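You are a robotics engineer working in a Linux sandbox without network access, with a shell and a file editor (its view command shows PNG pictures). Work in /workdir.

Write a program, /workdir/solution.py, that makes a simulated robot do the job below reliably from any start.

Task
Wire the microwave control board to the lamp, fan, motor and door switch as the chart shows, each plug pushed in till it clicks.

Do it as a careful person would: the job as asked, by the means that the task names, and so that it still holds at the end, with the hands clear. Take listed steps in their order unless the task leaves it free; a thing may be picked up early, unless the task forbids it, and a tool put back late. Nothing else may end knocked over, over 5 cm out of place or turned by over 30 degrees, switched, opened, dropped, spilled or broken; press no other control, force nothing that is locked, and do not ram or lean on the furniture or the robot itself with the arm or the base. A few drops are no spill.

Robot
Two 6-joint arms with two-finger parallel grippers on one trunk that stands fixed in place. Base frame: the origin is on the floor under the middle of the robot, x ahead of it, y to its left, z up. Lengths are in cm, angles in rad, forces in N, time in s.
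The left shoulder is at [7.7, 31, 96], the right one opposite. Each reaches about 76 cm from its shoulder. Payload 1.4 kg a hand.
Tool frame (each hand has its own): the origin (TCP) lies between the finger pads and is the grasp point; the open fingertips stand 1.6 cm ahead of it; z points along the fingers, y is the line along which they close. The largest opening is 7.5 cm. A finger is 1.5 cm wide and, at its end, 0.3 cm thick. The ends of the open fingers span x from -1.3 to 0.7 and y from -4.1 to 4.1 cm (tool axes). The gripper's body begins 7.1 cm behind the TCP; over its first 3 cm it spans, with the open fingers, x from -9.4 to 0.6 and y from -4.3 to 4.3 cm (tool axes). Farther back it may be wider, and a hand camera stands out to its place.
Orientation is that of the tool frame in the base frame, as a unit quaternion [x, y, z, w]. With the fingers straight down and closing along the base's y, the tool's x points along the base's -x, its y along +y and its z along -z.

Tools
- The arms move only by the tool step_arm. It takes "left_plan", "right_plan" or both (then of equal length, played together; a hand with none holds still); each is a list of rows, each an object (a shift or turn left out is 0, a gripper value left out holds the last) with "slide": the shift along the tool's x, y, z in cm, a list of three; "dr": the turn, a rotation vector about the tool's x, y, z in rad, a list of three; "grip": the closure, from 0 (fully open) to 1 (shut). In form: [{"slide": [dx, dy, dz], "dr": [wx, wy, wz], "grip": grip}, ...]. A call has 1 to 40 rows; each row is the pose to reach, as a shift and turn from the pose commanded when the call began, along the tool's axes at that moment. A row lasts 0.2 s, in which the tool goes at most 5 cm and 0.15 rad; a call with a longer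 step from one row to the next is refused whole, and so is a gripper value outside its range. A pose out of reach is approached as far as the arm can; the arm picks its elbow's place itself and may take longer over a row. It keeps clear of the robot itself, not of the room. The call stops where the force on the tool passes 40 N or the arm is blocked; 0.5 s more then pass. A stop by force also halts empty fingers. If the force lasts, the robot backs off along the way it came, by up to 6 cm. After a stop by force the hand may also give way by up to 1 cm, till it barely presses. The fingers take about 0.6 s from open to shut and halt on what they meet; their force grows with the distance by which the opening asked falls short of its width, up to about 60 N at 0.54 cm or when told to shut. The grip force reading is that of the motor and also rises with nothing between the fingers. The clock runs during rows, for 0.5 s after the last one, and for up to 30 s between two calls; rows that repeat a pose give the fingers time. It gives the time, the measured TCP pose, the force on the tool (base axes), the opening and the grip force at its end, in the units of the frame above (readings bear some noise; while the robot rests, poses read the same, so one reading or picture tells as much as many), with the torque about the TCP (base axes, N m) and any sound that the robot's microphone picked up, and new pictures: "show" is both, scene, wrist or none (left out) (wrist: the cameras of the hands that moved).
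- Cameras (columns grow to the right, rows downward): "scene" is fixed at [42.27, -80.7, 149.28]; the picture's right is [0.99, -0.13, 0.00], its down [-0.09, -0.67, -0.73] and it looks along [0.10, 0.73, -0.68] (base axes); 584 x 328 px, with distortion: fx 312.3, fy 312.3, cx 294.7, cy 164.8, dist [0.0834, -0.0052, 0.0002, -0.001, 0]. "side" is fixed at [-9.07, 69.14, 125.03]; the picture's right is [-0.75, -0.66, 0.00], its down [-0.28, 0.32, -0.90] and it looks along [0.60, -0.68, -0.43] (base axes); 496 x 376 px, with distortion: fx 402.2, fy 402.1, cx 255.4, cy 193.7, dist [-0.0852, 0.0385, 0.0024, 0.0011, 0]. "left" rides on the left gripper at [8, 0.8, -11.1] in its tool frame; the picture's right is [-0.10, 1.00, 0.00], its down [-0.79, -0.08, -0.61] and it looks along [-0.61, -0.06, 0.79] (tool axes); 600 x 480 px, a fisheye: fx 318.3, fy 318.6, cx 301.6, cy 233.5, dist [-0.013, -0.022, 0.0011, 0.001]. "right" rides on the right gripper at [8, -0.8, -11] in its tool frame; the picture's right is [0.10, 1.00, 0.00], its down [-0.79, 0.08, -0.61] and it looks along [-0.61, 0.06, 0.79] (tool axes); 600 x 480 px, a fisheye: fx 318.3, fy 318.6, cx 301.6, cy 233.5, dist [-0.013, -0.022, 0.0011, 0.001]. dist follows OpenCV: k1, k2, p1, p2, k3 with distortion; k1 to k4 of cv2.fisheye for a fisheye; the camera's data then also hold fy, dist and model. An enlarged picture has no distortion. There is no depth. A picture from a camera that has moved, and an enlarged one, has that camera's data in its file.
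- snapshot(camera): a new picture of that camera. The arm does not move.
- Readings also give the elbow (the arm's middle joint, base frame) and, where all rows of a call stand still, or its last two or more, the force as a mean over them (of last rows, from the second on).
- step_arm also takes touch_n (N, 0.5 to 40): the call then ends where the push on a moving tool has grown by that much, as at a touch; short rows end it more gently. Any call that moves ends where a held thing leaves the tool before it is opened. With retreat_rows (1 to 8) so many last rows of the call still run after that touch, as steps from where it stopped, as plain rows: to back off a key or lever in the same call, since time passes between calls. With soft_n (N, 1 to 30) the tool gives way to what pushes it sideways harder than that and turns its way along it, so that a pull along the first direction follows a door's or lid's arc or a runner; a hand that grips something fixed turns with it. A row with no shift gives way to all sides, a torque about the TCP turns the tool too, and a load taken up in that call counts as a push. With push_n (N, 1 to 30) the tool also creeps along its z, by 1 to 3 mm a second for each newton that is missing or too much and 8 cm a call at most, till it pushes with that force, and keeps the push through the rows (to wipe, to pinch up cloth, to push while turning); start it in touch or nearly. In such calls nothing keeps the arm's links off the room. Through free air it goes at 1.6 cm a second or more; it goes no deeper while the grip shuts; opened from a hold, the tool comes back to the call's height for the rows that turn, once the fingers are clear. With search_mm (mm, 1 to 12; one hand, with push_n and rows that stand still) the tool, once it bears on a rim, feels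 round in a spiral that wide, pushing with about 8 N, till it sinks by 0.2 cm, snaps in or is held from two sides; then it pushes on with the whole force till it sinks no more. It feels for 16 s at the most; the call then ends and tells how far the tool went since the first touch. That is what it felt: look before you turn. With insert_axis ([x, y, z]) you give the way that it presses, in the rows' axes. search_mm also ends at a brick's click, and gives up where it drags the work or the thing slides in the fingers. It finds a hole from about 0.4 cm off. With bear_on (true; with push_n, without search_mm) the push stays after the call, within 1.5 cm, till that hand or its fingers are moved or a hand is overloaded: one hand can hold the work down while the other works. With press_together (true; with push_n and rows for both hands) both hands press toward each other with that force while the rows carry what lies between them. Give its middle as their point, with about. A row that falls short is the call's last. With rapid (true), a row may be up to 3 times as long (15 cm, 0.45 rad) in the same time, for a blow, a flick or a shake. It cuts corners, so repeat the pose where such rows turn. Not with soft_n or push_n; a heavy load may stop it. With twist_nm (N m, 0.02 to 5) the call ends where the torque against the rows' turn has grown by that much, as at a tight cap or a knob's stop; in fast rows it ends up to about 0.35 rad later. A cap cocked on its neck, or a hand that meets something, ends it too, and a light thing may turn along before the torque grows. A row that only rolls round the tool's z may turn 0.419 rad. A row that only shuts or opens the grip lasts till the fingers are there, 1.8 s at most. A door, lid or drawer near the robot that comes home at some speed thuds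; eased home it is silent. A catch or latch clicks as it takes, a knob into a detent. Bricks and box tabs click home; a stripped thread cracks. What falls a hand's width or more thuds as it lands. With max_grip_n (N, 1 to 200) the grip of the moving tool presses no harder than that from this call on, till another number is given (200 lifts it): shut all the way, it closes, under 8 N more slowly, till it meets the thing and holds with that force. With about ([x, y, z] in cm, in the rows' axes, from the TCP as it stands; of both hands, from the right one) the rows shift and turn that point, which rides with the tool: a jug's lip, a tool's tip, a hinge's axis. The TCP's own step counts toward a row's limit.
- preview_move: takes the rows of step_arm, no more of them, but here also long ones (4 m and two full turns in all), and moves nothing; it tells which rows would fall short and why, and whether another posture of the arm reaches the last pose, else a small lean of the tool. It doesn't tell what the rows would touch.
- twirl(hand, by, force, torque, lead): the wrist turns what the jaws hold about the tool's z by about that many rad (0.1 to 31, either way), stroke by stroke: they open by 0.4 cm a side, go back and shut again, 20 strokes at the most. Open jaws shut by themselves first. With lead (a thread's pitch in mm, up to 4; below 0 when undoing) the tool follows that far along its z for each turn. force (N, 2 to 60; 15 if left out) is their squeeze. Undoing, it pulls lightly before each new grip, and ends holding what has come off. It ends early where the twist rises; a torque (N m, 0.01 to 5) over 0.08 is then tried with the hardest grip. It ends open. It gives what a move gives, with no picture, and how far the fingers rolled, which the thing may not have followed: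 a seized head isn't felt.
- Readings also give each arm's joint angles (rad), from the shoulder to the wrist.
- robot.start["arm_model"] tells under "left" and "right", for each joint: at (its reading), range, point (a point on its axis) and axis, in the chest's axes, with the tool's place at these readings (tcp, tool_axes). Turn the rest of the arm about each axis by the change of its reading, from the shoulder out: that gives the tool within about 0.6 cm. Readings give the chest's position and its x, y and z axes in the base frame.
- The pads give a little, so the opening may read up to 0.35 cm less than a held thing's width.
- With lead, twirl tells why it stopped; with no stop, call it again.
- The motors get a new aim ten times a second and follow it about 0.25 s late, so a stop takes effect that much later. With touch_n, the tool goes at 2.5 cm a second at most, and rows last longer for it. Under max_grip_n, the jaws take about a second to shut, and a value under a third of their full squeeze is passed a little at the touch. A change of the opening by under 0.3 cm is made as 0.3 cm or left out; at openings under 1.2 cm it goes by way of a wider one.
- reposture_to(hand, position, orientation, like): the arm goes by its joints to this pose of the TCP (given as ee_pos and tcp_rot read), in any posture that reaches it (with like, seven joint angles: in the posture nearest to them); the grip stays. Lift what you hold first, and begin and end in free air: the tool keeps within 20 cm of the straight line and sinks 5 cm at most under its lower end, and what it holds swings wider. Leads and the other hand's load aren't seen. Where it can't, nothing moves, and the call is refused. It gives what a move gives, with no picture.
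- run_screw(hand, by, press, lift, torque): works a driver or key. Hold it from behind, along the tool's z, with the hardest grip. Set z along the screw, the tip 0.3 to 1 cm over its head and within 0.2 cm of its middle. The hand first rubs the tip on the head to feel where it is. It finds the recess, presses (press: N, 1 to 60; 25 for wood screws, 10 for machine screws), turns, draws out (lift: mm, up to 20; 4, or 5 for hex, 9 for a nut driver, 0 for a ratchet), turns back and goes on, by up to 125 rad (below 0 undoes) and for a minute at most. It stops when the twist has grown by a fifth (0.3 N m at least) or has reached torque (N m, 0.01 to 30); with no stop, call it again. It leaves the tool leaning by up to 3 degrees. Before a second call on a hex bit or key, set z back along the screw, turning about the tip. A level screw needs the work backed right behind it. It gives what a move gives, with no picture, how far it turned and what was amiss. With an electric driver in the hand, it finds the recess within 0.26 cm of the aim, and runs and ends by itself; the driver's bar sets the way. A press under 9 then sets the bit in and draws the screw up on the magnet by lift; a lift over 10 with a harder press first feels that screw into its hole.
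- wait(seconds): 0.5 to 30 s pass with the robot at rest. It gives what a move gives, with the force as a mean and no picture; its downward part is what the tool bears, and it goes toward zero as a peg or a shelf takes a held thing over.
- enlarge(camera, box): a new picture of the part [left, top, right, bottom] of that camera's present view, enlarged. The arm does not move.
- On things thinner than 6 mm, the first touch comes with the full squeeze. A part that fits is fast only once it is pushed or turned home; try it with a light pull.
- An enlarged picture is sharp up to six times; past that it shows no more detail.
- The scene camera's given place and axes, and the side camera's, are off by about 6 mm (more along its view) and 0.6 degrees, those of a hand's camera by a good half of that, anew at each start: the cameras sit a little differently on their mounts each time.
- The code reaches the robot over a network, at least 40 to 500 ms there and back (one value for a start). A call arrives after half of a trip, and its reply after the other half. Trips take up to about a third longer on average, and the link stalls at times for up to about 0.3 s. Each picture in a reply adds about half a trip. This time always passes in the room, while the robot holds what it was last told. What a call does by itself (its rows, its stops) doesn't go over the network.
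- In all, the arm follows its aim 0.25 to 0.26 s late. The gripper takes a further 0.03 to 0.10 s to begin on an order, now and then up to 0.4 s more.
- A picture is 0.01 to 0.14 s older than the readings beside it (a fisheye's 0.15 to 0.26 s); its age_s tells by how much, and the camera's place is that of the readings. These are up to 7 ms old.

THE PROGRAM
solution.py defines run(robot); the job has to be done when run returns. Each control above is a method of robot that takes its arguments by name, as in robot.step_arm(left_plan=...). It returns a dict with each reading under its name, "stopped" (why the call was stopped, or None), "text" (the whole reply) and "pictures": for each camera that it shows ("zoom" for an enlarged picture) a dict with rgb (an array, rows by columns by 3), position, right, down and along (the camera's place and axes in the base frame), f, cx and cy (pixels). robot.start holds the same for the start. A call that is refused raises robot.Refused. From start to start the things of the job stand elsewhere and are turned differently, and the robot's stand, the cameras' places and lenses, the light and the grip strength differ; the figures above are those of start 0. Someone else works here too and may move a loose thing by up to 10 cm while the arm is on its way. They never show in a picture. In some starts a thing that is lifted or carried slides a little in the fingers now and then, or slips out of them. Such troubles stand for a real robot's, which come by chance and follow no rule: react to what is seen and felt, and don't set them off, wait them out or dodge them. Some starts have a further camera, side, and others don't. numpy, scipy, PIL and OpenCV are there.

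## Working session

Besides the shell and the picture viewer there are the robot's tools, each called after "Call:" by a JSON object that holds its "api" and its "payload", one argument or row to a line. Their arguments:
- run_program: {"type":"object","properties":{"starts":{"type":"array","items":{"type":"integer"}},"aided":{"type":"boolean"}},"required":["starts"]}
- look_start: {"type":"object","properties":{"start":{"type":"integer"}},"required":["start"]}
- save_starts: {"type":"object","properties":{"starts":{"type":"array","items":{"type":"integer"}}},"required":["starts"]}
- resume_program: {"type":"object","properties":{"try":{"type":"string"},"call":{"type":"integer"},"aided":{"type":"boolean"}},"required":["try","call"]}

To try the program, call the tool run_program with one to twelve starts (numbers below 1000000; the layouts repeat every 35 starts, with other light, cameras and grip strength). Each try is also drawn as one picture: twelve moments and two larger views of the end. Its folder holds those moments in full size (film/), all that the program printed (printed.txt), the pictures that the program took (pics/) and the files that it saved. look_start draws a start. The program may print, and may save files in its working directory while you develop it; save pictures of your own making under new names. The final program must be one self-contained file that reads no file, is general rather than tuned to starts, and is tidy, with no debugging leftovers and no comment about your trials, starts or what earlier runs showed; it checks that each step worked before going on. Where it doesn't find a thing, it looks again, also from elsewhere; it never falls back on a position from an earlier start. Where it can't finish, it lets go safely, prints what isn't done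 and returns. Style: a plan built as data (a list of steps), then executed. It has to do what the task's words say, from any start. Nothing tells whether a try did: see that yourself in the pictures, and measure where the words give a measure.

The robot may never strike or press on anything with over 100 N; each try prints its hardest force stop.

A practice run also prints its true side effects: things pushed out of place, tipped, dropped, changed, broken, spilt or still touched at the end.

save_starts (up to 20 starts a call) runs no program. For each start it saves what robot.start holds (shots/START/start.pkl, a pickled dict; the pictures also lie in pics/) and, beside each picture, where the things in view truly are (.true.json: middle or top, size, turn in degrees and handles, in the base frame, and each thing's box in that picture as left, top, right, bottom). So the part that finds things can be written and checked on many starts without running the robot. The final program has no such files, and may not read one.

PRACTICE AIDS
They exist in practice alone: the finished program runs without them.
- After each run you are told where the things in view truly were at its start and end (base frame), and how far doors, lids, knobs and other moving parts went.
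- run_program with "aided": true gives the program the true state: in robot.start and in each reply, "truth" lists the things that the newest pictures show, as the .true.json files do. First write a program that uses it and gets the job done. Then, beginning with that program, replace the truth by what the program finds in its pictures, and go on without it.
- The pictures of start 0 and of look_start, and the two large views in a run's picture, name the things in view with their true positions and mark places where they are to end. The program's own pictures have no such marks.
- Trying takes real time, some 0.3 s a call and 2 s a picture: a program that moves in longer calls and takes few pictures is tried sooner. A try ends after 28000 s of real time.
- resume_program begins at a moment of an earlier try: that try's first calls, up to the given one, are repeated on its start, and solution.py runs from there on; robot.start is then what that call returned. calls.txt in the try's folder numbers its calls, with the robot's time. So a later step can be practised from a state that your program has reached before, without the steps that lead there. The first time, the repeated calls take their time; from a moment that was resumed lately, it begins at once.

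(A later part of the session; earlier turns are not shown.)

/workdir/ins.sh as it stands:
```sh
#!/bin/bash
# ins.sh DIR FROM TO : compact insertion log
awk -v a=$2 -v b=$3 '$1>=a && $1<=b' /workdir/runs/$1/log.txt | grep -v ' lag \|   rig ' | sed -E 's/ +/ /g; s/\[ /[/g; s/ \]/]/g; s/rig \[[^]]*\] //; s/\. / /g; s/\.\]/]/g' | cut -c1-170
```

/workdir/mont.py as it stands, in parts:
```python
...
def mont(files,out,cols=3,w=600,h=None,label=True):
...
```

View /workdir/start0/pics/000_scene.png

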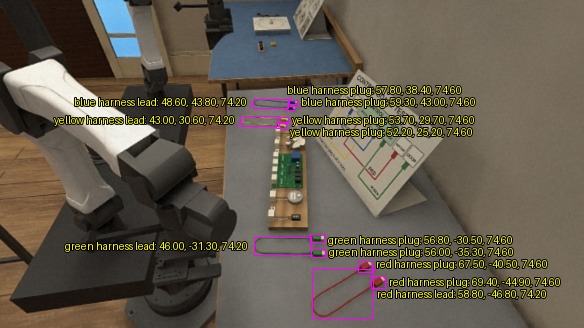

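```bash
cd /workdir && ./ins.sh 021_start28 20 78; echo; ./ins.sh 021_start28 293 431 | head -90
```

```text
 20 spot [43.96 -30.82 74.66] 0.94 [44.32 -31.23 75 -0.8 0 -35]
 20 take right [47.24 -27.19 -34.8] 0.44 ready
 23 down 4 [46.95 -27.24 -35] miss [-0.04 -0.19 -3.64 -0.1 -0.1 -0.1] 0.98 0
 25 down 1.2 [46.91 -27.23 -34.8] miss [0.22 0.07 -1.06 -0.1 -0.2 -0] 0.99 0
 29 down 0 [46.92 -27.22 -34.6] miss [0.05 -0.01 0.09 0.9 0.8 -0] 1.0 2
 32 held [0.07 0.02 0.06 2 0.1 -0.6] 1.4 0.91
 36 nose None [-3.75 -0.41 2.36 -0.9 -0.3 -0.3] -3.75 0.82 0.8 held [0.11 0.05 -0.4] TRUE [56.4 13.1 7] [-3.89 -0.33 2.34]
 39 nose None [-1.7 0.13 0.05 -0.3 -5.3 0.3] -1.7 0.82 0.61 held [0.05 0.18 -5.7] TRUE [56.4 13.1 7] [-1.81 0.22 -0.06]
 42 nose None [-0.56 -0.04 -0.12 -0 5.4 0.5] -0.56 0.8 1.0 held [0.1 0.05 -0.3] TRUE [56.4 13.1 7] [-0.73 -0.02 -0.06]
 48 peck [0 0] 4 [-0.18 0.05 0.07]
 50 nose 0 [-0 -0.16 0.01 -0.2 0.5 -0] 0.1 0.78 1.0 held [0.06 0.07 0.1] TRUE [56.4 13.1 7] [-0.13 -0.09 0.04]
 58 peck [0.06 0.01] 4 [-0.22 0.19 0.1]
 60 nose 0 [0 -0.15 0.27 -0.1 -0.7 -0] 0.1 0.77 0.96 held [0.06 0.07 -0.1] TRUE [56.4 13.1 7] [-0.03 -0.1 0.24]
 65 peck [0.12 -0.08] 2 [-0.21 0.1 -0.03]
 67 nose 0 [-0 0.01 -0.02 0 0.4 -0.4] 0.06 0.75 0.99 held [0.05 0.08 0.2] TRUE [56.4 13.1 7] [-0.12 0.01 0.04]
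 68 pulse 12 6 [0.25 -0.11 0.01 0.2 0 -0.6]
 69 nose 2 [0.17 -0.07 -0 0.3 0.8 -0.1] 0.21 0.62 0.99 held [0.04 0.08 0.6] TRUE [56.4 13.1 7] [0.08 -0.01 0.04]
 70 pulse 25 13 [0.29 -0.04 -0.01 1 1 -0.2]
 71 nose 2 [0 -0.04 -0 0.8 1.9 -0.3] 0.28 0.74 0.95 held [0.04 0.06 1.3] TRUE [56.4 13.1 7] [0.09 0.08 0.04]
 72 pulse 28 15 [0.01 -0.03 0.02 1.1 2.1 -0.4]
 73 nose 2 [0.22 -0.02 0 1.1 1.8 -0.6] 0.31 0.66 0.9 held [0.06 0.05 1.3] TRUE [56.4 13.1 7] [0.09 0.08 0.04]
 74 pulse 31 17 heard: snap [0.81 0.05 0.01 2.1 1.7 -0.6]
 75 nose 2 [0.86 0 -0 1.9 -0 -1.1] 0.95 0.59 0.76 held [0.12 0.04 -0.7] TRUE [56.4 13.1 7] [0.69 0.01 0.04]
 78 ==== connect {'colour': 'red', 'socket': 2, 'side': 'right'} 91 cpu 4 12:49:01

 293 spot [45.38 44.04 74.66] 0.96 [45.66 44.14 74.37 -0.7 -0.2 8.1]
 293 take left [45.53 44.05 8.1] 0.44 ready
 296 down 4 [45.61 43.85 7.8] miss [0.08 -0.18 -4.17 -0.1 -0.1 -0.2] 1.0 0
 298 down 1.2 [45.56 43.62 7.6] miss [0.06 -0.06 -1.11 0.1 0.1 0] 0.99 0
 305 down 0 [45.55 43.79 7.8] miss [0.05 0.02 0.11 -0.1 0.4 0] 0.99 4
 308 held [0.09 -0.03 0.08 -1.2 0.7 -0] 1.4 0.86
 312 nose None [-4.4 -0.64 2.39 0.8 0.6 0] -4.4 0.85 0.91 held [0.03 0.12 1.1] TRUE [56.5 13.1 7] [-4.4 -0.56 2.54]
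 315 nose None [-1.61 0.06 -0.13 0.3 -0 0.1] -1.61 0.84 0.8 held [0.11 0.07 0.6] TRUE [56.5 13.1 7] [-1.7 0.11 0.04]
 321 nose None [-0.48 0.14 0.03 0.6 0.2 -0.1] -0.48 0.75 0.99 held [0.05 0.11 0.8] TRUE [56.5 13.1 7] [-0.49 0.17 0.04]
 327 peck [0 0] 4 [-0.33 -0.04 -0.13]
 329 nose 0 [-0 -0.15 -0.01 0 -0 -0.3] 0.02 0.89 0.99 held [0.04 0.12 1.1] TRUE [56.5 13.1 7] [-0.01 -0.09 0.04]
 335 peck [0.06 0.02] 3 [-0.2 0.03 0.08]
 337 nose 0 [0 0.04 0.16 -0.7 -0.8 0] 0.05 0.89 0.99 held [0.07 0.09 0.9] TRUE [56.5 13.1 7] [-0.09 0.12 0.24]
 343 peck [0.04 -0.03] 3 [-0.18 0 -0.03]
 345 nose 0 [-0 0.03 -0.05 -0.2 -0.5 -0.1] -0.02 0.89 0.99 held [0.07 0.1 1] TRUE [56.5 13.1 7] [-0.09 0.12 0.04]
 346 pulse 12 5 [0.19 0.06 -0.07 -0.4 -0.8 0.1]
 347 nose 2 [0.01 0.1 0 -0.1 -0.8 0.1] 0.09 0.89 0.99 held [0.07 0.09 1.1] TRUE [56.5 13.1 7] [0.01 0.11 0.04]
 348 pulse 25 9 [0.36 0.02 -0 -1 -1.3 0.3]
 349 nose 2 [0.19 0.01 0 -0.8 0.1 0.3] 0.5 0.89 0.75 held [0.13 0.01 2.5] TRUE [56.5 13.1 7] [0.31 0.07 0.04]
 350 pulse 28 11 [0.27 -0.03 0.01 -1.5 0.3 0.6]
 351 nose 2 [0.41 0 0 -1.8 -2 0.7] 0.57 0.88 0.79 held [0.09 0.08 0.5] TRUE [56.5 13.1 7] [0.51 0.04 0.04]
 352 pulse 31 12 [0.44 -0 -0 -2.1 -1.9 0.6]
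 353 nose 2 [0.43 0.01 -0 -2.1 -2.1 0.6] 0.57 0.89 0.79 held [0.08 0.09 0.4] TRUE [56.5 13.1 7] [0.51 0.04 0.04]
 354 pulse 34 13 [0.43 -0 0.01 -2.5 -1.8 0.7]
 355 nose 2 [0.45 0.01 0 -2.4 -2 0.7] 0.59 0.89 0.79 held [0.09 0.08 0.3] TRUE [56.5 13.1 7] [0.51 0.04 0.04]
 356 pulse 37 14 [0.5 -0.01 0.03 -2.8 -1.9 0.7]
 357 nose 2 [0.47 0 -0 -2.6 -1.9 0.6] 0.59 0.89 0.76 held [0.08 0.09 0.4] TRUE [56.5 13.1 7] [0.51 0.04 0.04]
 358 pulse 40 15 [0.48 -0 0.01 -3.1 -1.3 0.6]
 359 nose 2 [0.51 0 -0 -2.7 -1.4 0.6] 0.62 0.9 0.76 held [0.08 0.09 0.4] TRUE [56.5 13.1 7] [0.51 0.04 0.04]
 361 nose None [0.02 0.13 0.32 -1.5 4.4 2.6] 0.02 0.83 0.8 held [-0.51 0.46 5.5] TRUE [56.5 13.1 7] [0.51 0.04 0.04]
 367 peck [0.03 0.01] 3 [-0.24 0.02 -0.02]
 369 nose 0 [-0 0.12 0.13 -0.2 -5.2 -1.3] 0.54 0.88 0.77 held [0.02 0.12 1.6] TRUE [56.5 13.1 7] [0.51 0.04 -0.06]
 377 peck [-0.01 -0.03] 4 [-0.17 0.04 0.25]
 379 nose 0 [0 0.12 0.29 0.7 2.5 1.4] 0.13 0.89 0.72 held [-0.38 0.36 4.8] TRUE [56.5 13.1 7] [0.51 0.04 0.04]
 387 peck [-0.06 -0.13] 4 [-0.27 -0.1 0.01]
 389 nose 0 [-0 0.11 0.16 -0.6 -4.1 -1.1] 0.52 0.89 0.77 held [0.02 0.13 1.4] TRUE [56.5 13.1 7] [0.51 0.04 -0.06]
 397 peck [-0.11 -0.18] 4 [-0.18 0.04 0.26]
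 399 nose 0 [-0 0.13 0.29 1.2 3.3 1.8] -0.01 0.89 0.81 held [-0.47 0.42 5.5] TRUE [56.5 13.1 7] [0.51 0.04 0.04]
 407 peck [-0.16 -0.28] 4 [-0.18 0.09 -0.02]
 409 nose 0 [-0 0.11 0.13 -0 -4.9 -1.3] 0.46 0.87 0.75 held [0 0.14 1.5] TRUE [56.5 13.1 7] [0.51 0.04 -0.06]
 417 peck [-0.21 -0.31] 4 [-0.17 0.01 0.21]
 419 nose 0 [0 0.13 0.28 1.1 3.2 2.1] -0.05 0.89 0.79 held [-0.49 0.45 5.6] TRUE [56.5 13.1 7] [0.51 0.04 0.04]
 427 peck [-0.26 -0.4] 4 [-0.22 -0.09 -0.04]
 429 nose 0 [0 0.12 0.12 0.1 -5 -1.3] 0.41 0.87 0.74 held [-0.01 0.15 1.6] TRUE [56.5 13.1 7] [0.51 0.04 -0.06]
 431 !! yellow plug: the plug doesn't go in; trying again
```

```bash
cd /workdir && cat lay.py | head -50; echo ------; cat t7.py | head -60; cat mont.py; ls shots/7 shots/7/pics
```

```text
import sys; sys.path.insert(0,'/workdir/src')
exec(open('/workdir/src/a_vision.py').read()+open('/workdir/src/b_hand.py').read())
import pickle, json, glob
np.set_printoptions(suppress=True,precision=1,linewidth=200,legacy='1.25')
def layout(n):
    st=pickle.load(open(f'/workdir/shots/{n}/start.pkl','rb')); th={}
    for f in glob.glob(f'/workdir/shots/{n}/pics/*.true.json'):
        for e in json.load(open(f))['things']: th[(e['name'],tuple(e['centre']))]=e
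    return st,list(th.values())
class Rb:
    def __init__(s,st): s.start=st
def hold(pitch): return shift(-0.85,0,-0.3) @ turn(y=-pitch) @ DOWN @ shift(-0.65,0,-1.6)
------
exec(open('lay.py').read())
for n in range(35):
    st,th=layout(n); A={s:Arm(Rb(st),s) for s in ('left','right')}
    if n==0: print(A['left'].limits.T)
    g=lambda k:[e for e in th if k in e['name']]
    if not g('rig') : print(n,'no rig'); continue
    r=g('rig')[0]; R=level(*r['centre'][:2],74,np.radians(r['yaw']+90)); c=g('chart')
    def minp(a,P):
        for p in range(22,46,3):
            q=a.solve(P@hold(np.radians(p)))
            if q is not None and q[2]>0.45: return p
        return 99
    out=[minp(A[s],R@shift(FACE-SHOULDER,SOCKETS[k],HOLE)) for s,k in (('left',0),('left',3),('left',4),('right',2),('right',5),('right',7))]
    pl=[]
    for col,s in (('yellow','left'),('blue','left'),('green','right'),('red','right')):
        ps=sorted(g(col+' harness plug'),key=lambda e:abs(e['centre'][1]))
        if ps: e=ps[0]; pl.append(f"{col[0]}{minp(A[s],level(*e['centre'],np.radians(e['yaw']+90)))}({apply(inv(R),e['centre'])[0]:.0f},{apply(inv(R),e['centre'])[1]:.0f},{e['yaw']-r['yaw']:.0f})")
    print(n,np.array(r['centre'][:2]),int(r['yaw']+90),'chart',(apply(inv(R),c[0]['centre'])[:2],int(c[0]['yaw']-r['yaw'])) if c else '',out,*pl)
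import sys, cv2, numpy as np
def mont(files,out,cols=3,w=600,h=None,label=True):
    ims=[]
    for f in files:
        im=cv2.imread(f) if isinstance(f,str) else f
        s=w/im.shape[1]; im=cv2.resize(im,(w,int(im.shape[0]*s)),interpolation=cv2.INTER_AREA if s<1 else cv2.INTER_CUBIC)
        if isinstance(f,str) and label: cv2.putText(im,f.split('/')[-1],(5,15),0,0.5,(0,255,255),1)
        ims.append(im)
    H=max(i.shape[0] for i in ims)
    ims=[np.pad(i,((0,H-i.shape[0]),(0,0),(0,0))) for i in ims]
    while len(ims)%cols: ims.append(np.zeros_like(ims[0]))
    cv2.imwrite(out,np.vstack([np.hstack(ims[i:i+cols]) for i in range(0,len(ims),cols)]))
if __name__=='__main__':
    mont(sys.argv[3:],'m.png',int(sys.argv[1]),int(sys.argv[2]))
shots/7:
pics
start.pkl

shots/7/pics:
000_left.json
000_left.png
000_left.true.json
000_right.json
000_right.png
000_right.true.json
000_scene.json
000_scene.png
000_scene.true.json
000_side.json
000_side.png
000_side.true.json
```

```bash
cd /workdir && python3 t7.py; python3 - <<'E'
import cv2, numpy as np
from mont import mont
ims=[]
for n in (7,14,25,34,1,4,16,23,31,33,19,13):
    im=cv2.imread(f'shots/{n}/pics/000_scene.png')[70:328,180:440].copy()
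    im=cv2.resize(im,None,fx=1.5,fy=1.5,interpolation=cv2.INTER_CUBIC); cv2.putText(im,str(n),(5,18),0,0.6,(0,255,255),2); ims.append(im)
mont(ims,'m.png',4,390)
E
```

```text
[[-2.6 -1.5  0.  -1.5  0.  -2.1]
 [ 3.   2.1  3.1  1.5  3.1  2.1]]
0 no rig
1 [55.3 -8.6] -9 chart  [22, 22, 25, 22, 22, 22] y28(6,28,-5) b22(-2,38,-29) g22(11,-25,-6) r22(2,-36,44)
2 no rig
3 [51.6  3.7] 1 chart  [22, 22, 22, 22, 22, 22] y22(6,29,-28) b25(14,28,-4) g22(3,-32,-33) r22(-8,-27,0)
4 no rig
5 no rig
6 no rig
7 [51.6  3.4] 5 chart  [22, 22, 22, 22, 22, 22] y37(19,15,13) b37(21,37,17) g22(1,-31,12) r40(16,-43,-6)
8 no rig
9 [51.8 -8. ] -9 chart  [22, 22, 22, 22, 22, 22] y22(-5,27,18) b22(-6,40,20) g22(13,-31,-1) r22(8,-41,-19)
10 [52.6  2.3] 3 chart  [22, 22, 22, 22, 22, 22] y22(10,26,-10) b22(-1,40,19) g22(7,-32,-15) r31(13,-35,-26)
11 [52.8  1. ] -9 chart  [22, 22, 22, 22, 22, 22] y22(-1,30,12) b99(15,42,15) g22(4,-27,-13) r25(18,-35,3)
12 [53.4  5.5] 4 chart  [22, 22, 22, 25, 22, 22] y22(3,30,27) b22(-4,37,2) g22(-0,-27,-20) r22(-7,-36,16)
13 no rig
14 [54.8  2.1] 7 chart  [22, 22, 22, 22, 22, 22] y40(18,18,13) b22(-8,37,-45) g22(-1,-27,-2) r22(-7,-30,-4)
15 [55.9  6.9] -5 chart  [22, 22, 22, 43, 22, 22] y22(-8,28,9) b22(2,30,20) g22(-4,-27,31) r22(3,-36,10)
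16 no rig
17 no rig
18 no rig
19 [54.3  0.8] -12 chart  [22, 22, 22, 28, 22, 22] y22(-10,26,-14) b40(11,33,18) g22(11,-25,21) r22(5,-33,-8)
20 no rig
21 no rig
22 no rig
23 no rig
24 [50.3  2.4] 0 chart (array([19.8,  2.3]), 1) [22, 22, 22, 22, 22, 22] y22(-0,28,-7) b22(7,42,32) g22(3,-29,17) r22(-2,-36,-19)
25 [53.7  3. ] 8 chart  [22, 22, 22, 22, 22, 22] y22(1,27,11) b37(19,22,19) g22(-4,-29,1) r34(11,-32,-7)
26 no rig
27 no rig
28 [56.4 13.1] 7 chart  [22, 22, 22, 99, 25, 22] y22(-9,28,-18) b34(14,34,32) g22(-13,-30,-42) r22(-15,-39,-41)
29 [56.2 -2.4] -1 chart  [22, 22, 22, 22, 22, 22] y22(1,27,7) b22(6,35,-4) g22(-4,-28,12) r22(7,-41,-16)
30 no rig
31 no rig
32 [53.2 -7.6] -10 chart  [22, 22, 22, 22, 22, 22] y22(-10,28,46) b22(2,30,30) g22(12,-28,-19) r22(5,-36,29)
33 [54.   6.8] 10 chart  [22, 22, 22, 25, 22, 22] y22(2,29,15) b31(19,30,15) g22(-7,-29,-11) r40(11,-27,-27)
34 [53.4  2.9] 8 chart  [22, 22, 22, 22, 22, 22] y34(19,20,-1) b22(-2,42,-15) g22(5,-28,16) r22(-5,-36,4)
```

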